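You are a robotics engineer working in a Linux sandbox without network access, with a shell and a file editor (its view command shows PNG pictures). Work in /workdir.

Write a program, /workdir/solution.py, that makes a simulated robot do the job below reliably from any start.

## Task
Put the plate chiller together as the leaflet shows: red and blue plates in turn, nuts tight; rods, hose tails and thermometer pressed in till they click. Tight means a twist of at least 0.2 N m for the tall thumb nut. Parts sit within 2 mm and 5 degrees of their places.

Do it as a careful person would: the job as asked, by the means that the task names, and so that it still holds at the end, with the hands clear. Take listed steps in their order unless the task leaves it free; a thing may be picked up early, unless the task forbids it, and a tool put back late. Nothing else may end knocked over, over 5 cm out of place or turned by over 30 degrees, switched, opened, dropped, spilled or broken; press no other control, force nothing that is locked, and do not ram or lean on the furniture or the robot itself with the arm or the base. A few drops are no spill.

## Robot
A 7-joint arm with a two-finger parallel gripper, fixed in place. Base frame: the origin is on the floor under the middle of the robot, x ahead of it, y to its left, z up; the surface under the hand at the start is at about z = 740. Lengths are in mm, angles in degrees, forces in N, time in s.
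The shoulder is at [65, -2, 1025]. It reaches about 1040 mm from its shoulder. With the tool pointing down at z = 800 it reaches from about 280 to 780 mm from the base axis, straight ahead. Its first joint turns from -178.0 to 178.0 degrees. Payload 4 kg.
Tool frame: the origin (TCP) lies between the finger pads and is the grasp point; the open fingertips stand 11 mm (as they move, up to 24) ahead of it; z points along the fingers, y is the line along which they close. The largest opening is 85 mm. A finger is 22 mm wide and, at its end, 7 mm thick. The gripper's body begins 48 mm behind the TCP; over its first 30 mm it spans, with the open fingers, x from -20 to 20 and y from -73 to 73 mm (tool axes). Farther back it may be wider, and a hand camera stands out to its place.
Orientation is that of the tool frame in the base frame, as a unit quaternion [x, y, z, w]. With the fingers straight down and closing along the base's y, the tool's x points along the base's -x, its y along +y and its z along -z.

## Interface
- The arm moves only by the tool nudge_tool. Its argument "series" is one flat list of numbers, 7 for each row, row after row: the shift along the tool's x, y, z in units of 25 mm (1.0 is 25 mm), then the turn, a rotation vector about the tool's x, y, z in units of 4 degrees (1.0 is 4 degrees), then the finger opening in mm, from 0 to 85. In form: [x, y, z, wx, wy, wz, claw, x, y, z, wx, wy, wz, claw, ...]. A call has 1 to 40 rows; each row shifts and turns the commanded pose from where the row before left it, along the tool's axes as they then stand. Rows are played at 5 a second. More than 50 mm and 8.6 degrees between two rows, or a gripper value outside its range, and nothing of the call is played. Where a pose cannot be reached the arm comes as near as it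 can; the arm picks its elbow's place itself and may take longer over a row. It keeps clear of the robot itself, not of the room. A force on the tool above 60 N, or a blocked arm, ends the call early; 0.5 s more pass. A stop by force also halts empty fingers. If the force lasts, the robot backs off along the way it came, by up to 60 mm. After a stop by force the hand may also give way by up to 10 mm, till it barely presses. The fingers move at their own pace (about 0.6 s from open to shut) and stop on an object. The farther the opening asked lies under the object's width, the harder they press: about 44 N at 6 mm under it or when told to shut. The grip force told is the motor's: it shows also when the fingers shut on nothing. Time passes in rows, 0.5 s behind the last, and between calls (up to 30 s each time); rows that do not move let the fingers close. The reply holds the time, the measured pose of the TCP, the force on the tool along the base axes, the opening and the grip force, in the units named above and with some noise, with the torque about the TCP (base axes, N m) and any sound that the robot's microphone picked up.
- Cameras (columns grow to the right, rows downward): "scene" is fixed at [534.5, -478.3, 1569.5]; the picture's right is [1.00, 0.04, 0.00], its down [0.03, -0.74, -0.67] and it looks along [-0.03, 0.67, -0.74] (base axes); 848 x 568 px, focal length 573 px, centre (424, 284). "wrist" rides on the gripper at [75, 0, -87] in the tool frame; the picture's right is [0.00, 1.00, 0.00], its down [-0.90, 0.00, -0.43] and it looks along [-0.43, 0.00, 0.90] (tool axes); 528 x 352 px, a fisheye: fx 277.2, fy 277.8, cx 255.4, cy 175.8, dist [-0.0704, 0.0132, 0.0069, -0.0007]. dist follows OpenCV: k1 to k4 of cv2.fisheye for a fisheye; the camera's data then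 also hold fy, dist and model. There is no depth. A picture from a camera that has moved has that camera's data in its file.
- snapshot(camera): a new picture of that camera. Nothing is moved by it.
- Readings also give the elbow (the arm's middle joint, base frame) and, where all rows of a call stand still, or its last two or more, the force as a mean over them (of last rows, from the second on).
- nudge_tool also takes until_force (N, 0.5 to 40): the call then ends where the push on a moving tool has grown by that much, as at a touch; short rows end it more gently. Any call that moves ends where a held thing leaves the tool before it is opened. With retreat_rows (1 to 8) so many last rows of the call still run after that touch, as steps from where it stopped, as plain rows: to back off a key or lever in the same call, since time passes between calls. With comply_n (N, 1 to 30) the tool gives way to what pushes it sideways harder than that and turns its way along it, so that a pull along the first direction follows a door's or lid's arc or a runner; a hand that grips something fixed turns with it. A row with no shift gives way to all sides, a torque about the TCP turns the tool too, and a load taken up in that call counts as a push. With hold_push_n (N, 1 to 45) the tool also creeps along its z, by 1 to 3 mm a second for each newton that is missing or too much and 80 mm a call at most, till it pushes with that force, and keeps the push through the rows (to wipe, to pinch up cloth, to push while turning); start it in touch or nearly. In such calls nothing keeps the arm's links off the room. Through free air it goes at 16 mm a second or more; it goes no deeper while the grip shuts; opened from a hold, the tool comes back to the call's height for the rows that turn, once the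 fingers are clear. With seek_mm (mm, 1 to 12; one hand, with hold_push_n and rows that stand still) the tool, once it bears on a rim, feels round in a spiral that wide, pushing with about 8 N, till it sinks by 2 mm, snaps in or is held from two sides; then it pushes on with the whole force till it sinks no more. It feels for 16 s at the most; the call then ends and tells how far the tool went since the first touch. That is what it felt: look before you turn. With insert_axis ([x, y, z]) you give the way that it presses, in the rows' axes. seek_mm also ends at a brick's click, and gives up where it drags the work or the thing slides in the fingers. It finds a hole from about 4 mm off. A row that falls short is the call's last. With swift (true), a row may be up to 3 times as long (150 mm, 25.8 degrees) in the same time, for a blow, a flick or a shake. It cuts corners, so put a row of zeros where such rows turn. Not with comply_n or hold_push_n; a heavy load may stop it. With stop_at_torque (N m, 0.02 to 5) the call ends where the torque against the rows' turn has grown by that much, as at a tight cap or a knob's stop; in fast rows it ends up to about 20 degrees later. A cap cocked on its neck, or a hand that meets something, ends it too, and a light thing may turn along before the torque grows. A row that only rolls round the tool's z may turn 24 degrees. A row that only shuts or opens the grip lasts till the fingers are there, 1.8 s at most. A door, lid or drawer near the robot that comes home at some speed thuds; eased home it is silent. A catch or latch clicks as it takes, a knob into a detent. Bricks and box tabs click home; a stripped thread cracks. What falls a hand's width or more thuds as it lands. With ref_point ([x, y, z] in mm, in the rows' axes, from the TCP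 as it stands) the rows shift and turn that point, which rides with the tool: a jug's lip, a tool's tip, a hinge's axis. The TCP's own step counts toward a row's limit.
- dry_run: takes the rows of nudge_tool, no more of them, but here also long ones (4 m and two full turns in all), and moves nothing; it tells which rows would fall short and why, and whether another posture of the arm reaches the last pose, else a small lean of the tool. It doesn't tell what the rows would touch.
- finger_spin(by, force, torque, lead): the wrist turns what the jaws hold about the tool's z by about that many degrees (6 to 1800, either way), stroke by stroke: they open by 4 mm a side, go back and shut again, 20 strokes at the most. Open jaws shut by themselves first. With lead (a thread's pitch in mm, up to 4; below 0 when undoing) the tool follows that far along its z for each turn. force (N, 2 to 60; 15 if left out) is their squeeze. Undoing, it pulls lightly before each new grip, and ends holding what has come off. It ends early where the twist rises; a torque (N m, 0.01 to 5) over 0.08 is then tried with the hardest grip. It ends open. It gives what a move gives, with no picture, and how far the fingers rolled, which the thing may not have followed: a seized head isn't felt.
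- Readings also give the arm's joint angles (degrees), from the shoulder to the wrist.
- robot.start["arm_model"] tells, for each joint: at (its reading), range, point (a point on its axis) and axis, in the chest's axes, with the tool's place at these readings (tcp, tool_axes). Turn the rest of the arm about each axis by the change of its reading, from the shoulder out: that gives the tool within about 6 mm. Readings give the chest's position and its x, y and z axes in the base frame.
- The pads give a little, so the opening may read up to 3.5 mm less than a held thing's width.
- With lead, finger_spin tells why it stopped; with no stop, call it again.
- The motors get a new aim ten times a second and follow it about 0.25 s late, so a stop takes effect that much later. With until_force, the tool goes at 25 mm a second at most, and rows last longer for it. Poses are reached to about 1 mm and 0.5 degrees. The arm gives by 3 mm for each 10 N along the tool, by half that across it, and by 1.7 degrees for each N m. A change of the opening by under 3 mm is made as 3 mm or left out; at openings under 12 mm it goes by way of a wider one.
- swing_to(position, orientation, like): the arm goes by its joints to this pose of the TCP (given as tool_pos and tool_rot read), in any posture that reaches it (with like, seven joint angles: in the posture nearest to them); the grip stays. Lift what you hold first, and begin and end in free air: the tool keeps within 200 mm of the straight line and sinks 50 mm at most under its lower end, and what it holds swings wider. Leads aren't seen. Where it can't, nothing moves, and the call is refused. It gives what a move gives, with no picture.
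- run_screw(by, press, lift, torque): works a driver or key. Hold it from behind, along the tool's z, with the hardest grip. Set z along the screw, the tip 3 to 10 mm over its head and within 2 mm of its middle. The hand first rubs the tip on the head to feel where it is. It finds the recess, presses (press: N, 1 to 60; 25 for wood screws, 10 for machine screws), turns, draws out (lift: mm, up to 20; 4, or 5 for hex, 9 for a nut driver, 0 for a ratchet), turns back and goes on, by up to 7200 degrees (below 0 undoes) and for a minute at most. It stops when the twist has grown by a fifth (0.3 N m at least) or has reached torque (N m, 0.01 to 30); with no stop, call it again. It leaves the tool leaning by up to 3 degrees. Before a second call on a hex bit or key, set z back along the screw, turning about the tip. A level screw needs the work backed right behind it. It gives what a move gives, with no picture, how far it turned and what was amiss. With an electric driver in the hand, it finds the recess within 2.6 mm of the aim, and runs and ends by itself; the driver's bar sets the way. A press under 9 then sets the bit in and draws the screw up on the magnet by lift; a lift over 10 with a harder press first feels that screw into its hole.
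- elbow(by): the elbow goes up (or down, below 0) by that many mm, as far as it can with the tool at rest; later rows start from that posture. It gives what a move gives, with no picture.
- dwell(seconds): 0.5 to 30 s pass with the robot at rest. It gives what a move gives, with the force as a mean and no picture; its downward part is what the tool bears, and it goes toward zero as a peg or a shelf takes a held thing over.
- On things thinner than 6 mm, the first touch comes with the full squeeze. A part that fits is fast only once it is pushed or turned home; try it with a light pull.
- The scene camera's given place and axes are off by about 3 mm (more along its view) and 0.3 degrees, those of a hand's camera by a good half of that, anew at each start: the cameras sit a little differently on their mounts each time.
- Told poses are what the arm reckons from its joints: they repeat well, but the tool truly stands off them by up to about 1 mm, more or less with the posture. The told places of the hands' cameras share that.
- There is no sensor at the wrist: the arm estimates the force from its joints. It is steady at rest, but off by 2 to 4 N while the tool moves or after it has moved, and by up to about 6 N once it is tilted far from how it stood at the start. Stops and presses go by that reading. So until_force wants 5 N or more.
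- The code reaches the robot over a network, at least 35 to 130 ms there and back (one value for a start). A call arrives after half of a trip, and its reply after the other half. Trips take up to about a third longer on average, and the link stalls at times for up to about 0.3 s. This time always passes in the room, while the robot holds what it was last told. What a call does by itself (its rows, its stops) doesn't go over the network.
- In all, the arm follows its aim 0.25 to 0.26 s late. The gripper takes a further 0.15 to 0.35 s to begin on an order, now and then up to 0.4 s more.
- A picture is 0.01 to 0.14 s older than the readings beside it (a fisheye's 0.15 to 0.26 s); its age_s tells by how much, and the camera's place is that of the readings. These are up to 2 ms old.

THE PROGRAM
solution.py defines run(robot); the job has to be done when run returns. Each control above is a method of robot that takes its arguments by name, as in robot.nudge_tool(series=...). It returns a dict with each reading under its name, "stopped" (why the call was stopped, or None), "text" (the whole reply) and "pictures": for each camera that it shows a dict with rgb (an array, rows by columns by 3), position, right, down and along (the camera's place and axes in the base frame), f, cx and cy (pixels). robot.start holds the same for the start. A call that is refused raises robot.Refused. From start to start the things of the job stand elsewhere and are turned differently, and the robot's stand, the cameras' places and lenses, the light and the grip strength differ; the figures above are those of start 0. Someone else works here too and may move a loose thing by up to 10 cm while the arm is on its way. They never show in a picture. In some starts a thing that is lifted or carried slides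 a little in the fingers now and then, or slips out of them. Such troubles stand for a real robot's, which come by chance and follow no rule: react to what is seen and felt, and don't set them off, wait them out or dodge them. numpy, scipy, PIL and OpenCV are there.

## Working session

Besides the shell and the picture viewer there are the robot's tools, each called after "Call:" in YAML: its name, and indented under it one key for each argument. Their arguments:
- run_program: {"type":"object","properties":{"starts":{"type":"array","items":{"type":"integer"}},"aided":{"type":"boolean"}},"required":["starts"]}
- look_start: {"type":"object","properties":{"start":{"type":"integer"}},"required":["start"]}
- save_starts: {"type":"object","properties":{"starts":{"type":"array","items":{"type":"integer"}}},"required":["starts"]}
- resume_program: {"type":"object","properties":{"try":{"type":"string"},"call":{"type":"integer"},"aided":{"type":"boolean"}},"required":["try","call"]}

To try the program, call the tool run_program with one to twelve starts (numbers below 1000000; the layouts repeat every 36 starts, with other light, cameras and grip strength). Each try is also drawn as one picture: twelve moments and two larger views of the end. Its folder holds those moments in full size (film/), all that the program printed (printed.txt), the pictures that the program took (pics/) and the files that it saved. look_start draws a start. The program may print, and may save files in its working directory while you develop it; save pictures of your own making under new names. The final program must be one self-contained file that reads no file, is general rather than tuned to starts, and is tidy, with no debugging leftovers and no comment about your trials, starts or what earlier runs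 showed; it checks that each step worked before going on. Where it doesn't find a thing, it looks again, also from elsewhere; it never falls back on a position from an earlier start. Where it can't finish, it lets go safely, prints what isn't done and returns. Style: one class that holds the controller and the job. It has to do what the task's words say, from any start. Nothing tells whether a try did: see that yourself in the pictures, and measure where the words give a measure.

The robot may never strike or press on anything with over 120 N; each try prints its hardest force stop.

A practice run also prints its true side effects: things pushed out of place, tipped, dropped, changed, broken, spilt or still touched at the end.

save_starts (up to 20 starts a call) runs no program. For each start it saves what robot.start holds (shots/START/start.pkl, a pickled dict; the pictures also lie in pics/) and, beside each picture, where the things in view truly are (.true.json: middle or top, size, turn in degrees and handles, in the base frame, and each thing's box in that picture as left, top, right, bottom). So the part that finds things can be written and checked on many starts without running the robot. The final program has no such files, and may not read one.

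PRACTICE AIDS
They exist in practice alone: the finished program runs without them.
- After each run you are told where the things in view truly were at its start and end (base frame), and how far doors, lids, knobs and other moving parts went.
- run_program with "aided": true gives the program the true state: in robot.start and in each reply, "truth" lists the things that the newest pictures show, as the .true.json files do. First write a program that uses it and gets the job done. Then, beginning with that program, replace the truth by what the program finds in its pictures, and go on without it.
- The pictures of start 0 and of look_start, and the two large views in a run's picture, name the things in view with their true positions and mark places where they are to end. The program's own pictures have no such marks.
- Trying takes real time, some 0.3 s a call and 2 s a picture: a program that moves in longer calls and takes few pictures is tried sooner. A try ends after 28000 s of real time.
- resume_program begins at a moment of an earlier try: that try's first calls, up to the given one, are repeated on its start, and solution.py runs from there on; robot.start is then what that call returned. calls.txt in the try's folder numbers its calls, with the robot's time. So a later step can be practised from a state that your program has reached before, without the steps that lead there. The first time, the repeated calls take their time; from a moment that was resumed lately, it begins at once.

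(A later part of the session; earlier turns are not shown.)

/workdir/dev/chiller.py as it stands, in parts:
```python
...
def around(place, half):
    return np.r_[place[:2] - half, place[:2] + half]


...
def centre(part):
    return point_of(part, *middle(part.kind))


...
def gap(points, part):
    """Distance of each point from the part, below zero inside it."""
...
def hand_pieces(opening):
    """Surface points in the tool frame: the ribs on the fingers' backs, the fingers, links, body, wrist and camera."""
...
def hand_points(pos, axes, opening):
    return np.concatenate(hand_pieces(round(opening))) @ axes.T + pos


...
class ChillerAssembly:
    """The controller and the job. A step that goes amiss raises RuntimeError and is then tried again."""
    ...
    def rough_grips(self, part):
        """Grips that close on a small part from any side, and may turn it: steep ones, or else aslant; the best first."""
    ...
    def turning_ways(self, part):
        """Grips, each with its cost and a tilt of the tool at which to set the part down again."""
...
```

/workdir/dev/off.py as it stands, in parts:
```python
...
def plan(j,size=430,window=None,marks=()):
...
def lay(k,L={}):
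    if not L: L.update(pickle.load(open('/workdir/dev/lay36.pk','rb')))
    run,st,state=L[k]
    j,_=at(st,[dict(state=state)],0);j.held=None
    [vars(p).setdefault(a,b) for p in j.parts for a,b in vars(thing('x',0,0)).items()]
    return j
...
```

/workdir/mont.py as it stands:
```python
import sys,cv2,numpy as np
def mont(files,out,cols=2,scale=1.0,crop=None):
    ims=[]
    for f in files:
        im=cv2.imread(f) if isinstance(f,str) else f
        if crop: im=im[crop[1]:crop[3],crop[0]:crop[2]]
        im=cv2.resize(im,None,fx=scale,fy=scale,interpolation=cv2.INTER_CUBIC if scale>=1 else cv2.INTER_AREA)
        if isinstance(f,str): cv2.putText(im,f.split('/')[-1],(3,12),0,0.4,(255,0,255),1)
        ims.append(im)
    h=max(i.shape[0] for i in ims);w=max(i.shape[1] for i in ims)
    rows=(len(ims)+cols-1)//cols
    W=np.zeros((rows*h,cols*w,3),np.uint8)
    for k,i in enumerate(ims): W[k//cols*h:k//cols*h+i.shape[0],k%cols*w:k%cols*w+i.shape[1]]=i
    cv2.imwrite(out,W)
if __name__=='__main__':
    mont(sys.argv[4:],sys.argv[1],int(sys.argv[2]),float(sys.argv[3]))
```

```bash
cd /workdir; sed -n 1,230p dev/src/50_grip.py
```

```text
    # ---- Gripping

    def rated(self, part, pos, axes, width, cost, give=4.0, racked=False, bite=0.0):
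        """The grip at that pose with the opening to come with, or None where there is no room or reach for it."""
        joints = self.workable(pos, axes) if axes[2, 2] < -0.49 else None
        if (joints is None or self.posture(self.within_reach(pos - 55 * axes[:, 2], axes), axes) is None
                or gap(hand_points(pos, axes, width + 1), part).min() < -1.5):
            return None
        ignore = [part] + [other for other in self.parts if other.kind == 'rack' and racked]
        need, ways = 1.5 + part.misses, []
        for spare in (3.5,) if racked else (16, 10, 7):
            room = self.room(pos, axes, width + spare, ignore=ignore)
            if room > need:
                room = min([room, self.room(pos, axes, width, ignore=ignore)]
                           + [self.room(pos - back * axes[:, 2], axes, width + spare, ignore=ignore) for back in (20, 45, 70)])
            if room > need:
                ways.append((min(room, spare / 2) + spare / 10, room, spare))
            if room > 5:
                break
        if not ways:
            return None
        _, room, spare = max(ways)
        cost += 0.6 * max(0, 10 - room) + 0.5 * (16 - spare)
        cost += abs(joints[6]) / 50 + abs(joints[4]) / 40 + max(0, 30 - joints[5]) / 8
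        cost += sum(8 for failed in self.failed_grips
                    if np.linalg.norm(failed.pos - pos) < 10 and np.linalg.norm(turn_vector(failed.axes.T @ axes)) < 13)
        return SimpleNamespace(pos=pos, axes=axes, width=width, opening=width + spare, cost=cost, give=give, racked=racked,
                               bite=bite)

    def end_grips(self, part):
        """Grips from the part's upper end, with which it can be put in its place; the best first."""
        width, deepest, shallowest, most = END_GRIPS[part.kind]
        slanted = [(slant, 0) for slant in (-8, 8, -16, 16) if abs(slant) <= most]
        shifted = [(0, shift) for shift in (-8, 8, -16, 16) if part.kind == 'plate']
        grips, racked = [], part.kind == 'plate' and abs(part.pos[2] - RACK_TOP) < 2.5 and part.axes[2, 2] > 0.997
        for ways in ([(0, 0)], slanted + shifted) if part.axes[2, 2] > 0.3 else ():
            for turned, (slant, shift) in product(range(0, 360, 180 if part.kind == 'plate' else 15), ways):
                axes = part.axes @ facing(turned, slant)
                for tips in np.arange(deepest, shallowest + 0.1, 2):
                    pos = point_of(part, shift, 0, tips + 8) - axes[:, 2] * (fingertip(width) - 8)
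                    cost = tips - deepest + abs(slant + shift) / 4 + (part.kind == 'cover') * abs(wrap(turned, 180)) / 5
                    grip = self.rated(part, pos, axes, width, cost, racked=racked, bite=-tips)
                    if grip is not None:
                        grips.append(grip)
                        break
            if any(part.kind != 'plate' or grip.bite > 2 for grip in grips):
                break
        return sorted(grips, key=lambda grip: grip.cost)

    def side_grips(self, part, least_slant=0):
        """Grips across a round part that close level, with the fingers upright or leaning; the best first."""
        level = abs(part.axes[2, 2]) > 0.98
        yaws = range(0, 360, 30) if level else heading(part.axes[:, 2]) + np.array([0, 180])
        leans = (-50, -45, -30, 0, 30, 45, 55, 60) if level else range(-50, 61, 5)
        grips, lowest = [], surface(part)[:, 2].min()
        for (rank, (width, along)), yaw, lean in product(enumerate(SIDE_GRIPS[part.kind][:2]), yaws, leans):
            place, axes = point_of(part, 0, 0, along), facing(yaw, lean)
            if abs(slant_in(axes, part)) < least_slant:
                continue
            sin, cos = np.sin(np.radians(abs(lean))), np.cos(np.radians(lean))
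            deepest = min(place[2] - lowest - 1.8, width / 2 + 3, 17)
            for depth in np.geomspace(deepest, min(0.7 * deepest, 2.5), 3):
                across = max(0, 11 - depth / (sin + cos)) * min(1, abs(lean) / 30)
                pos = place - axes @ [-np.sign(lean) * across, 0, fingertip(width) - (depth - (11 - across) * sin) / cos]
                grip = self.rated(part, pos, axes, width, abs(lean) / 10 + 2 * (deepest - depth) + 5 * rank)
                if grip is not None:
                    grips.append(grip)
                    break
        return sorted(grips, key=lambda grip: grip.cost)

    def cramped_grips(self, part):
        """Steep grips on a part that lies close to other things, the best first; also along a tail, by its collar's crown."""
        grips, lowest = [], surface(part)[:, 2].min()
        for flip, lean, x in product((0, 180), (0, -12, 12), (0, -4, 4, -8, 8)):
            for (width, along), y in product(SIDE_GRIPS[part.kind], (0, -2, 2)):
                place, axes = point_of(part, 0, 0, along), facing(heading(part.axes[:, 2]) + flip, lean)
                depth = min(place[2] - lowest - 1.8, width / 2 + 3, 17) - (11 + x * np.sign(lean)) * abs(lean) / 57
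                cost = abs(x) / 3 + abs(y) + abs(lean) / 5 + abs(along - 21) / 10
                pos = place - axes @ [x, y, fingertip(width) - depth]
                grips.append(self.rated(part, pos, axes, width, cost))
            if part.kind == 'tail':
                axes = part.axes @ turn([90, 0, 0])
                axes = turn(axes[:, 1] * (lean + np.degrees(np.arctan2(-axes[2, 0], -axes[2, 2])))) @ axes @ yawed(flip)
                pos = point_of(part, 0, 0, 20) - axes @ [0.75 * x, 0, fingertip(16) + 5.5]
                grips.append(self.rated(part, pos, axes, 16, 5 + 4 * part.misses + abs(x) / 4 + abs(lean) / 5))
        return sorted(filter(None, grips), key=lambda grip: grip.cost)

    def rough_grips(self, part):
        """Grips that close on a small part from any side, and may turn it: steep ones, or else aslant; the best first."""
        grips, points, hub = [], surface(part), point_of(part, 0, 0, SIDE_GRIPS[part.kind][0][1])
        for leans, rolls in (((0, 15), (0, 180)), (range(15, 56, 5), range(0, 360, 30))):
            tools = [facing(yaw, lean) @ yawed(roll) for yaw, lean, roll in product(range(0, 360, 10), leans, rolls)]
            for axes, (place, depth), shift in product([axes for axes in tools if self.workable(hub, axes) is not None],
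                                                       ((hub, 7), (centre(part), 4), (centre(part), -8)), (0, -7, 7)):
                tips = place + axes @ [shift, 0, depth]
                width, offset, doubt = pinch((points - tips) @ axes)
                if 4 < width < 55 and doubt < 12:
                    cost = angle_between(axes[:, 2], -UP) / 5 + abs(shift) / 3 + width / 5 + doubt - depth / 2
                    grips.append(self.rated(part, tips + axes @ [0, offset, -fingertip(width)], axes, width, cost, width - 1))
            if any(grips):
                break
        return sorted(filter(None, grips), key=lambda grip: grip.cost)

    def face_grips(self, plate):
        """Grips on the faces of a plate that stands on edge or leans steeply, which set it upright; the best first."""
        up, across = plate.axes[:, 1] * np.sign(plate.axes[2, 1]), unit(np.cross(UP, plate.axes[:, 0]))
        down, grips = np.cross(across, plate.axes[:, 0]), []
        for side, shift, depth in product((1, -1), (0, -12, 12, -24, 24), (18, 13, 8)) if up @ down < -0.35 else ():
            axes = np.stack([side * np.cross(across, down), side * across, down], 1)
            slope = min(depth / -(up @ down), 40)
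            width = 4 + slope * abs(up @ across)
            pos = point_of(plate, shift, 0, 2) + (28 - slope / 2) * up - down * (slope / 2 * (up @ down) + fingertip(width))
            grips.append(self.rated(plate, pos, axes, width, abs(shift) / 4 + 18 - depth, width - 1))
        return sorted(filter(None, grips), key=lambda grip: grip.cost)

    def edge_grips(self, plate, leans=range(-45, 46, 15), shifts=(0, -25, 25, -50, 50, -70, 70)):
        """Grips on the long edges of a plate that lies anyhow, also aslant and off its middle; the best first."""
        grips, (length, width, _) = [], plate.axes.T
        closings = [width, unit(np.cross(UP, length))] if abs(width[2]) > 0.05 else [width]
        for across, side, lean, shift in product(closings, (1, -1), leans, shifts):
            way = turn(lean * across) @ unit(across * across[2] - UP)
            axes = np.stack([side * np.cross(across, way), side * across, way], 1)
            under = np.cross(length, across) * np.sign(np.cross(length, across) @ way)
            corner = [11 * np.sign(np.round(under @ axes[:, 0], 2)), 0, fingertip(PLATE_WIDTH)]
            rolled = 28 * abs(width @ under)
            for depth in (12, 8, 4, 0.6):
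                pos = point_of(plate, shift, 0, 2.1) + (depth + rolled) * under - axes @ corner
                cost = 12 - depth + (abs(lean) + abs(shift) + 2 * rolled) / 6
                grip = self.rated(plate, pos, axes, PLATE_WIDTH, cost, 55 if rolled > 1 else 4, bite=depth - 2.1)
                if grip is not None and ((surface(plate) - pos) @ way).min() > -46:
                    grips.append(grip)
                    break
        return sorted(grips, key=lambda grip: grip.cost)

    def flipping_grips(self, plate):
        """Grips at one end of an upside-down plate with the fingers leaning towards the other; the best first."""
        if plate.axes[2, 2] < 0.97:
            return []
        grips = self.edge_grips(plate, (-45,), (-65,)) + self.edge_grips(plate, (45,), (65,))
        return sorted(grips, key=lambda grip: grip.cost)

    def working_grips(self, part):
        """Grips with which the part can be put in its place, the best first; a lying rod is taken aslant."""
        grips = [] if part.kind == 'back' else self.end_grips(part)
        if part.kind == 'rod' and not grips:
            return self.side_grips(part, 128)
        return grips

    def take(self, part, grip):
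        """Comes up to the part, looks once more from close by, grips it and lifts it."""
        way = grip.axes[:, 2]
        local = (surface(part) - grip.pos) @ grip.axes
        back = fingertip(grip.width) - local[abs(local[:, 0]) < 25, 2].min() + 12
        on_part = (grip.pos - part.pos) @ part.axes, part.axes.T @ grip.axes
        by_edges = grip.width == PLATE_WIDTH
        self.failed_grips.append(grip)
        self.travel(*self.eased(grip.pos - way * (back + 22), grip.axes), 66 if grip.racked else grip.opening)
        short = self.feel(self.within_reach(grip.pos - way * back, grip.axes), axes=grip.axes)
        edge_on = part.kind in PLATES and not by_edges
        if short > 3 or not (self.confirm(part, self.look()) or edge_on or part.stays):
            part.seen = False
            raise RuntimeError(f'the {name_of(part.kind, part.colour)} is not where it was')
        pos, axes = point_of(part, *on_part[0]), part.axes @ on_part[1]
        self.move(pos - way * (back - 4), axes)
        if grip.racked:
            self.feel(pos + max(0, RACK_TOP - 2.5 - pos[2] + fingertip(grip.width)) * UP)
            self.jaws(grip.opening)
        under = hand_points(pos, axes, grip.width)[:, 2].min() - surface(part)[:, 2].min()
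        flat = grip.bite < 2 if by_edges else part.kind == 'rod' and 0 < under < 3
        short = self.feel(pos - 5 * UP, 5.0, 3.0) - 5 if flat else self.feel(pos)
        past_middle = fingertip(grip.width) - (centre(part) - pos) @ way
        if short > (3 if flat else grip.bite + 1 if by_edges else np.clip(past_middle - 3, 3, 6)):
            part.seen, part.misses = False, part.misses + 1
            raise RuntimeError(f'the fingers met something beside the {name_of(part.kind, part.colour)}')
        self.jaws(0)
        if not grip.width - grip.give < self.opening < (20.5 if part.kind == 'tail' and grip.width < 18 else grip.width + 2.5):
            part.seen, part.misses = False, part.misses + 1
            self.jaws(grip.opening)
            raise RuntimeError(f'the fingers missed the {name_of(part.kind, part.colour)}')
        self.centre_in_jaws(part, pos + (fingertip(grip.width) - 8) * axes[:, 2])
        part.misses, part.searches, part.stays = 0, 0, False
        self.failed_grips.clear()
        self.move(*self.eased(self.aim + 20 * UP, self.aim_axes), step=10)

    def centre_in_jaws(self, part, hub):
        """The closing jaws bring that point of the part to their middle, and the part square to their pads."""
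        across = self.axes[:, 1]
        axis = part.axes[:, 2 if part.kind not in PLATES or self.opening < 20 else 1]
        if abs(axis @ across) > 0.7 or part.kind in PLATES:
            goal = across * np.sign(axis @ across)
        else:
            goal, hub = axis - across * (axis @ across), part.pos + axis * ((hub - part.pos) @ axis)
        rotation = turn(turn_between(axis, goal))
        part.pos = hub + rotation @ (part.pos - hub) - across * ((hub - self.pos) @ across)
        part.axes = rotation @ part.axes
        self.hold(part)
        self.first_hold = self.held_at, self.held_axes

    def free_spots(self, part):
        """Bare places on the table where the arm works well and the part has not been set down yet; the nearest first."""
        spots = self.shoulder * [1, 1, 0] + np.array(list(product(range(-700, 701, 25), range(-700, 701, 25), [TABLE + 6])))
        out = np.hypot(*(spots - self.shoulder)[:, :2].T)
        spots = spots[(out > 300) & (out < 700)]
        border = np.float32(self.table_outline)
        spots = spots[[cv2.pointPolygonTest(border, (float(x), float(y)), True) > 65 for x, y, _ in spots]]
        spots = spots[(spots - self.leaflet.pos) @ self.leaflet.axes[:, 1] < 0]
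        for other in self.parts:
            if other is not part:
                spots = spots[gap(spots, other) > (70 if other is self.leaflet else 38)]
        spots = [spot for spot in spots if all(level_distance(spot, place) > 40 for place in part.set_downs)]
        return sorted(spots, key=lambda spot: level_distance(spot, part.pos))[:120]

    def turning_ways(self, part):
        """Grips, each with its cost and a tilt of the tool at which to set the part down again."""
        grips, ways = self.side_grips(part), untilted(self.cramped_grips(part)) if part.axes[2, 2] > -0.98 else []
        for rank, tilt in enumerate(SET_DOWN_TILTS[part.kind]):
            tilting = [(grip.cost + abs(lean) / 10 + 18 * rank, grip, lean)
                       for grip, side in product(grips, (1, -1) if tilt else (1,))
                       for lean in [wrap(side * (180 - tilt) - slant_in(grip.axes, part))] if -50.5 < lean < 60.5]
            for width in {grip.width for grip in grips}:
                ways += sorted((way for way in tilting if way[1].width == width), key=lambda way: way[0])[:5]
        return ways

    def set_down_poses(self, part, grip, tilt, spots):
        """The tool's poses, with room and reach, from which the part is let go on the table; each with the part's pose."""
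        at, held_axes = (part.pos - grip.pos) @ grip.axes, grip.axes.T @ part.axes
        load, large = (surface(part) - grip.pos) @ grip.axes, part.kind in BOXES
        for spot, turned in product(spots, (0, 30, -30, 60, -60, 90, -90, 135, -135, 180)):
            axes = facing(heading(grip.axes[:, 0]) + turned) @ turn(tilt)
```

```bash
cd /workdir; cat dev/src/60_job.py
```

```text
    # ---- Putting together

    def seat_pose(self, holder, place, turned):
        """The tool's pose that has the held part upright at a place on the holder."""
        axes = holder.axes @ yawed(turned) @ self.held_axes.T
        return point_of(holder, *place) - axes @ self.held_at, axes

    def line_up(self, holder, place, entry):
        """Brings the held part to just over where it enters, by sight; gives the tool's pose with the part seated."""
        part = self.held
        self.seat = thing(part.kind, point_of(holder, *place), holder.axes)
        for _ in range(4):
            ways = []
            for turned in range(0, 360, 180 if part.kind in BOXES else 10):
                pos, axes = self.seat_pose(holder, place, turned)
                joints = self.posture(pos, axes)
                if joints is not None:
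                    room = 10 if part.kind == 'plate' else self.room(pos, axes, self.opening + 10)
                    ways.append((abs(joints[6]) / 40 - min(room, 10), turned))
            if not ways:
                raise RuntimeError('the chiller is out of reach')
            turned = min(ways)[1]
            pos, axes = self.seat_pose(holder, place, turned)
            over = max(entry + 24, (CARRY_HEIGHT if part.kind in BOXES else 0) - point_of(holder, *place)[2])
            self.travel(pos + over * UP, axes)
            view = self.look()
            if part.kind != 'rod' or self.held_axes[2, 2] > -0.9:
                self.sight_hold(view)
            if self.sight_chiller(view) and angle_between(part.axes[:, 2], UP) < 6:
                if part.kind == 'rod':
                    self.feel_hold(0.87 * np.array(place))
                pos, axes = self.seat_pose(holder, place, turned)
                self.move(pos + (entry + 8) * UP, axes, 10)
                miss = (point_of(holder, *place) - part.pos) * [1, 1, 0]
                self.move(self.aim + miss - 4 * UP)
                return self.aim * [1, 1, 0] + pos[2] * UP
        raise RuntimeError(f'the {name_of(part.kind, part.colour)} does not line up with its place')

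    def feel_hold(self, place):
        """Measures how far the rod stands out of the fingers by touching the base with it, and the rest by sight."""
        spot, rod = point_of(self.base, *place[:2], 15), self.held
        self.move(self.aim + (spot - rod.pos) * [1, 1, 0], step=10)
        if self.feel(self.aim + spot - rod.pos - 22 * UP, 6.0, 4.0) < 2:
            raise RuntimeError('the guide rod does not touch the base')
        rod.pos[2] = spot[2]
        self.hold(rod)
        self.move(self.pos + 8 * UP, step=10)
        if self.held_axes[2, 2] > -0.9:
            view, trial = self.look(), copy(rod)
            if self.fit(trial, [view], (3, 3, 0, 2, 2, 0), (8, 5, 3, 2, 2)) > LEAST_MATCH['rod']:
                rod.pos, rod.axes = trial.pos, trial.axes
                self.hold(rod)

    def bear_down(self, force, **options):
        self.press(force, insert_axis=(-UP @ self.aim_axes).tolist(), **options)

    def leave(self, part, holder, place, spare=12):
        """Lets go of a part that is in its place, and lifts the hand clear of it."""
        self.jaws(self.opening + spare)
        turned = heading(part.axes[:, 0] @ holder.axes)
        part.pos, part.axes = point_of(holder, *place), holder.axes @ yawed(180 * round(turned / 180))
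        part.fixed = True

    def check_seat(self, part):
        """Makes sure that a picture shows the part level, in its place and at its height on the chiller."""
        view = self.look()
        self.sight_chiller(view)
        trial = thing(part.kind, part.pos, part.axes, part.colour)
        self.fit(trial, [view], (1.5, 1.5, 4, 2, 2, 1) if part.kind in BOXES else (1, 1, 2, 0, 0, 0))
        slack = 1 if part.kind in BOXES else 1.6
        if (trial.match < LEAST_MATCH[part.kind] / slack or abs(trial.pos[2] - part.pos[2]) > 3 * slack
                or level_distance(trial.pos, part.pos) > 2.5 * slack or angle_between(trial.axes[:, 2], UP) > 3):
            part.fixed = part.seen = False
            raise RuntimeError(f'the {name_of(part.kind, part.colour)} does not lie right on the chiller')

    def stack_plate(self, level):
        part, place = self.held, (0, 0, 15 + PLATE_PITCH * level)
        seated = self.line_up(self.base, place, 79 - place[2])
        tips = part.pos[2] - (self.pos[2] - fingertip(self.opening))
        if self.feel(seated + max(-1, tips + 1.5) * UP, 8.0) > 6:
            raise RuntimeError('the gasket plate does not go down the rods')
        self.leave(part, self.base, place, 10)
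        self.rise()

    def lay_cover(self):
        part, place = self.held, (0, 0, 15 + PLATE_PITCH * 8)
        seated = self.line_up(self.base, place, 83 - place[2])
        if self.feel(seated - 2 * UP, 12.0) > 10:
            self.bear_down(14, seek_mm=4)
            if self.feel(np.r_[self.aim[:2], seated[2] - 2], 12.0) > 10:
                raise RuntimeError('the pressure plate does not go over the studs')
        self.leave(part, self.base, place)
        self.rise(CARRY_HEIGHT + 50)

    def push_in(self, holder, place):
        """Pushes the held rod, hose tail or thermometer into its hole; a rod that is upside down is laid aside."""
        part, entry = self.held, ENTRY[self.held.kind]
        seated = self.line_up(holder, place, entry)
        self.clicked = False
        if self.feel(seated - 2 * UP, 7.0, 3.0) > entry - 1 and not self.clicked:
            self.bear_down(10, seek_mm=4)
        if not self.clicked and self.pos[2] - seated[2] < entry - 2 and self.held_axes[2, 2] < -0.9:
            self.feel(np.r_[self.aim[:2], seated[2] - 9], 22.0, 2.0)
        short = 0 if self.clicked else self.pos[2] - seated[2]
        if short > 0.55 * entry or not self.clicked and level_distance(self.pos, seated) > 6.5:
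            raise RuntimeError(f'the {name_of(part.kind, part.colour)} does not find its hole')
        if short > WRONG_END and part.kind == 'rod':
            self.rise()
            swap_ends(part)
            self.hold(part)
            self.put_aside()
            raise RuntimeError('the guide rod was upside down')
        self.move(np.r_[self.aim[:2], self.pos[2]])
        self.leave(part, holder, place)
        self.rise(surface(part)[:, 2].max() + entry + 30)

    def press_home(self, part):
        """Presses on top of a part that has not clicked yet with shut fingers; the grip's friction is often too low."""
        if self.clicked:
            return
        top, entry = np.r_[part.pos[:2], surface(part)[:, 2].max() + fingertip(0)], ENTRY[part.kind]
        self.jaws(0)
        self.move(top + (entry + 3) * UP, turn(-lean_of(self.aim_axes)) @ self.aim_axes, 10)
        self.feel(top - 2 * UP, 7.0, 3.0)
        in_doubt = part.kind == 'rod' and self.held_axes[2, 2] > -0.9 and self.pos[2] - top[2] > WRONG_END
        for force in (25.0, 40.0, 45.0):
            if self.clicked or in_doubt or self.pos[2] < top[2] - 4 or level_distance(self.pos, top) > 5:
                break
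            if force > 40:
                self.bear_down(force)
            else:
                self.feel(top - 20 * UP, force, 1.0)
        proud, aside = self.pos[2] - top[2], level_distance(self.pos, top)
        self.move(top + (entry + 10) * UP)
        if not self.clicked and (abs(proud) > 1.5 or aside > 5):
            part.pos = part.pos + max(proud, 0) * UP
            part.fixed, part.seen, part.stays = False, in_doubt, in_doubt
            raise RuntimeError(f'the {name_of(part.kind, part.colour)} did not click')

    def set_nut(self, stud):
        part, place = self.held, (*stud, 65.3)
        seated = self.line_up(self.base, place, 83 - place[2])
        if self.feel(seated - 2 * UP, 6.0, 3.0) > 9:
            self.bear_down(9, seek_mm=4)
            if self.feel(np.r_[self.aim[:2], seated[2] - 2], 6.0, 3.0) > 9:
                raise RuntimeError('the thumb nut does not go over its stud')
        self.leave(part, self.base, place, 9)
        self.rise(TABLE + 126)

    def grip_nut(self, place):
        """Winds the wrist back for a stroke and shuts the fingers on the knob."""
        self.roll(self.joints[6] - STROKE / 2)
        self.move(place)
        self.jaws(0)
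        if not 21 < self.opening < 28:
            raise RuntimeError('the fingers missed the thumb nut')
        self.move(place - 1.2 * UP)

    def run_down(self, nut):
        """Screws a nut down to just above the pressure plate, and notes what twist is read while it runs free."""
        place = self.fingers_on(nut)
        while nut.screwed < FREE_RUN:
            self.grip_nut(place)
            self.roll(STROKE)
            self.idle_twists.append(self.reply['moment'][2])
            self.end_stroke(nut)
        self.fingers_off()

    def tighten(self, nut):
        """Gives a nut one stroke; it is tight if the twist rises or the pads ride over the knob's ribs, twice over."""
        self.grip_nut(self.fingers_on(nut))
        signs = 0
        for step in range(9):
            if signs < 2:
                before = self.opening
                self.roll(STROKE / 9)
                signs += (self.reply['moment'][2] - np.median(self.idle_twists) > TIGHT
                          or step > 0 and self.opening > before + 0.2)
        self.end_stroke(nut)
        self.fingers_off()
        return signs == 2

    def end_stroke(self, nut):
        self.jaws(34)
        nut.screwed += STROKE
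        nut.pos = np.r_[nut.pos[:2], max(nut.pos[2] - THREAD_PITCH * STROKE / 360, self.cover.pos[2] + 9)]

    def fingers_off(self):
        self.rise(TABLE + 126)
        self.roll(self.joints[6] - 20)

    def fingers_on(self, nut):
        """Brings the open fingers round the nut's knob, just above the sockets; gives the tool's place."""
        for _ in range(3):
            over = np.r_[nut.pos[:2], TABLE + 126]
            self.travel(over, facing(heading(over - self.shoulder) + np.clip(self.joints[6], -120, 120)), 36)
            if self.sight_chiller(self.look()):
                place = np.r_[nut.pos[:2], TABLE + 77.7 + fingertip(25)]
                self.move(np.r_[place[:2], self.aim[2] - 4])
                if self.feel(place) < 3:
                    return place
                self.rise()
        raise RuntimeError('the fingers do not get round the thumb nut')

    def attempt(self, step, tries=3):
        """Does a step, and again from a raised hand if it goes amiss."""
        for left in reversed(range(tries)):
            try:
                return step()
            except (RuntimeError, ValueError, self.robot.Refused) as problem:
                if not left:
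                    raise
                print(f'Trying again: {problem}.')
                self.back_off()

    def fell_into_place(self, part):
        """Whether a part that needs no pressing lies just where it was being brought."""
        if self.seat is None or part.kind not in ('plate', 'cover', 'nut'):
            return False
        x, y, z = (part.pos - self.seat.pos) @ self.seat.axes
        askew = abs(wrap(heading(part.axes[:, 0] @ self.seat.axes), 180)) if part.kind in BOXES else 0
        return np.hypot(x, y) < 1.8 and abs(z) < 2.5 and max(askew, angle_between(part.axes[:, 2], UP)) < 2.5

    def install(self, kind, colour, put_in_place):
        """Fetches a part, puts it in its place and makes sure of it, again if it is lost or does not go in; gives it."""
        def step():
            nonlocal part
            if self.held is None and not (part and part.fixed):
                for part in filter(self.fell_into_place, self.loose(kind, colour)):
                    part.pos, part.axes, part.fixed = self.seat.pos, self.seat.axes, True
                    return part
                self.fetch(kind, colour)
            if self.held is not None:
                part = self.held
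                put_in_place()
            (self.press_home if kind in ENTRY else self.check_seat)(part)
            return part

        self.seat = part = None
        return self.attempt(step, 12)

    def back_off(self):
        """Opens fingers that hold nothing, and lifts the hand."""
        if self.held is None and self.reply['gripper_force'] > 5:
            self.jaws(self.opening + 12)
        height = np.clip(self.aim[2] + 15, CARRY_HEIGHT + 40, max(self.aim[2], CARRY_HEIGHT + 120))
        self.glide([self.eased(np.r_[self.aim[:2], height], self.aim_axes)], 15)

    def fit_rods(self):
        for hole in ROD_HOLES:
            self.install('rod', None, lambda: self.push_in(self.base, (*hole, 3.5)))

    def fit_plates(self):
        for level in range(8):
            self.install('plate', ('red', 'blue')[level % 2], lambda: self.stack_plate(level))

    def fit_cover(self):
        self.install('cover', None, self.lay_cover)

    def fit_nuts(self):
        """All nuts are run down first and then tightened crosswise by turns, so that the pressure plate stays level."""
        nuts = []
        for stud in STUDS:
            nuts.append(self.install('nut', None, lambda: self.set_nut(stud)))
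            self.attempt(lambda: self.run_down(nuts[-1]))
        for _ in range(3):
            slack = nuts
            for _ in range(10):
                slack = [nut for nut in slack if not self.attempt(lambda: self.tighten(nut))]
            if slack:
                raise RuntimeError('a thumb nut does not get tight')

    def fit_tails(self):
        def push_tail():
            seated = [part.pos for part in self.parts if part.kind == 'tail' and part.fixed]
            free = [socket for socket in SOCKETS[self.held.colour]
                    if all(level_distance(point_of(self.cover, *socket, 0), pos) > 10 for pos in seated)]
            self.push_in(self.cover, (*free[-1], 13))

        self.attempt(self.sight_cover)
        for _ in range(4):
            self.install('tail', None, push_tail)

    def fit_thermometer(self):
        self.install('thermometer', None, lambda: self.push_in(self.cover, (0, 0, 10.5)))

    def let_go(self):
        """Sets down whatever is still in the hand, and lifts the hand clear."""
        self.back_off()
        if self.held is not None:
            self.put_aside()
        self.rise(TABLE + 220)

    def run(self):
        steps = [('finding the kit', lambda: self.attempt(self.survey)), ('guide rods', self.fit_rods),
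                 ('gasket plates', self.fit_plates), ('pressure plate', self.fit_cover), ('thumb nuts', self.fit_nuts),
                 ('hose tails', self.fit_tails), ('thermometer', self.fit_thermometer)]
        try:
            while steps:
                steps[0][1]()
                steps.pop(0)
            print('The plate chiller is put together.')
        except Exception as problem:
            print(f'Stopped: {problem}. Not done:', ', '.join(name for name, _ in steps))
        try:
            self.attempt(self.let_go)
        except Exception as problem:
            print(f'The hand could not be cleared: {problem}.')


def run(robot):
    ChillerAssembly(robot).run()
```

```bash
cd /workdir/dev; cp -r src src_028b; cat > _t4.py <<'E'
from off import *
import chiller, importlib.util
sp=importlib.util.spec_from_file_location('old','/tmp/old_chiller.py');old=importlib.util.module_from_spec(sp);sp.loader.exec_module(old)
j=lay(30);j.parts=[p for p in j.parts if p.kind not in('rod','plate','cover','nut','tail')]
p=next(p for p in j.parts if p.kind=='thermometer')
o=old.ChillerAssembly.__new__(old.ChillerAssembly);o.__dict__.update(j.__dict__)
for c,g,l in o.turning_ways(p):
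    print('old way',c,g.pos,g.axes[:,2],g.opening,l)
    for q in j.parts:
        if q is p: continue
        pts=hand_points(g.pos,g.axes,g.opening);n=2*len(hand_pieces(round(g.opening))[0])
        a,b=gap(pts[:n],q).min(),gap(pts[n:],q).min()
        if min(a,b)<15: print('    ',q.kind,'ribs %.1f rest %.1f'%(a,b))
for give in (6,6.5,7,8):
    chiller.RIB_GIVE=give
    print(give,len(j.turning_ways(p)),len(j.rough_grips(p)))
chiller.RIB_GIVE=6
for g in j.rough_grips(p)[:4]: print(g.pos,g.axes[:,2],g.axes[:,1],g.width,g.cost)
cv2.imwrite('/workdir/v/a.png',plan(j,600,around(centre(p),130)))
E
python3 _t4.py; ls /workdir/runs | grep -E "start(30|66|102|138)$"
```

```text
016_start30
018_start66
019_start102
028_start30Traceback (most recent call last):
  File "/workdir/dev/_t4.py", line 7, in <module>
    for c,g,l in o.turning_ways(p):
        ^^^^^
ValueError: not enough values to unpack (expected 3, got 2)
```

```bash
cd /workdir/dev; sed -i 's/for c,g,l in o.turning_ways(p):/for g,l in o.turning_ways(p):/; s/print(.old way.,c,/print("old way",g.cost,/' _t4.py; python3 _t4.py
```

```text
old way 18.514615208577574 [495.9 311.3 770.3] [-0.2 -0.1 -1. ] 55.58958604562713 [0, np.float64(-14.999999999999998), 0]
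     base ribs 15.5 rest 13.7
     block ribs 13.8 rest 10.0
old way 18.831999846853815 [493.  308.8 770.9] [ 0.  0. -1.] 55.94331155213575 [0, np.float64(0.0), 0]
     base ribs 12.0 rest 11.9
     block ribs 5.9 rest 5.7
old way 18.831999846853815 [493.  308.8 770.9] [ 0.  0. -1.] 55.94331155213575 [0, np.float64(0.0), 0]
     base ribs 12.0 rest 11.9
     block ribs 5.9 rest 5.7
6 0 92
6.5 0 92
7 0 92
8 0 92
[495.9 311.3 770.3] [-0.2 -0.1 -1. ] [ 0.5 -0.9 -0. ] 39.58958604562713 18.514615208577574
[493.  308.8 770.9] [ 0.  0. -1.] [ 0.3 -0.9  0. ] 39.94331155213575 18.831999846853815
[493.  308.8 770.9] [ 0.  0. -1.] [ 0.3 -0.9  0. ] 39.94331155213575 18.831999846853815
[491.9 311.9 770.8] [ 0.  0. -1.] [ 0.9 -0.3  0. ] 41.04697318526948 19.250091104047925
```

```bash
cd /workdir; cat /tmp/pics.py; cat runs/026_start148/printed.txt; cat runs/026_start149/printed.txt; tail -62 runs/026_start148/calls.txt | cut -c1-220
```

```text
import sys,glob,os
sys.path.insert(0,'/workdir')
from mont import mont
def table(run):
    P=sorted(glob.glob(f'/workdir/runs/{run}/pics/*_wrist.png'),key=lambda f:int(os.path.basename(f).split('_')[0]))
    C=[l.split() for l in open(f'/workdir/runs/{run}/calls.txt') if 'snapshot' in l]
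    P=P[len(P)-len(C):]
    return {int(c[0]):p for c,p in zip(C,P)}
if __name__=='__main__':
    T=table(sys.argv[1]);a,b=int(sys.argv[2]),int(sys.argv[3])
    F=[(c,p) for c,p in T.items() if a<=c<=b];print([(c,os.path.basename(p)) for c,p in F])
    mont([p for c,p in F],'/workdir/v/a.png',3)
Trying again: the red gasket plate slipped out of the fingers.
Trying again: the thermometer does not find its hole.
The plate chiller is put together.
Trying again: the fingers met something beside the blue hose tail.
Trying again: the thermometer did not click.
The plate chiller is put together.
1097 1718.0 s nudge_tool
1098 1718.8 s nudge_tool
1099 1720.6 s nudge_tool
1100 1722.0 s nudge_tool
1101 1722.9 s nudge_tool
1102 1725.1 s nudge_tool
1103 1726.4 s nudge_tool
1104 1727.2 s nudge_tool
1105 1728.6 s nudge_tool
1106 1729.5 s nudge_tool
1107 1731.3 s nudge_tool
1108 1735.2 s nudge_tool
1109 1736.0 s nudge_tool
1110 1741.2 s nudge_tool
1111 1742.8 s nudge_tool
1112 1744.0 s dwell
1113 1744.1 s snapshot
1114 1745.1 s nudge_tool
1115 1747.6 s nudge_tool
1116 1749.6 s nudge_tool
1117 1750.6 s nudge_tool
1118 1752.5 s nudge_tool
1119 1755.1 s nudge_tool
1120 1756.0 s nudge_tool
1121 1757.4 s nudge_tool
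1122 1758.6 s nudge_tool
1123 1760.3 s nudge_tool
1124 1767.1 s nudge_tool
1125 1768.8 s nudge_tool
1126 1769.9 s dwell
1127 1770.0 s snapshot
1128 1771.1 s nudge_tool
1129 1772.7 s nudge_tool
1130 1774.6 s nudge_tool
1131 1775.7 s nudge_tool
1132 1783.2 s nudge_tool
1133 1784.3 s dwell
1134 1784.5 s snapshot
1135 1786.1 s nudge_tool
1136 1787.0 s nudge_tool
1137 1788.7 s nudge_tool
1138 1790.8 s nudge_tool
1139 1791.8 s nudge_tool
1140 1793.3 s nudge_tool
1141 1794.5 s dwell
1142 1794.6 s snapshot
1143 1796.2 s nudge_tool
1144 1797.0 s nudge_tool
1145 1798.8 s nudge_tool
1146 1801.8 s nudge_tool
1147 1802.6 s nudge_tool
1148 1804.5 s nudge_tool
1149 1805.5 s nudge_tool
1150 1807.1 s nudge_tool
1151 1808.3 s nudge_tool
1152 1810.5 s nudge_tool
1153 1814.7 s nudge_tool
1154 1818.8 s nudge_tool
1155 1819.6 s nudge_tool
1156 1821.0 s nudge_tool
1157 1821.8 s nudge_tool
1158 1823.3 s nudge_tool
```

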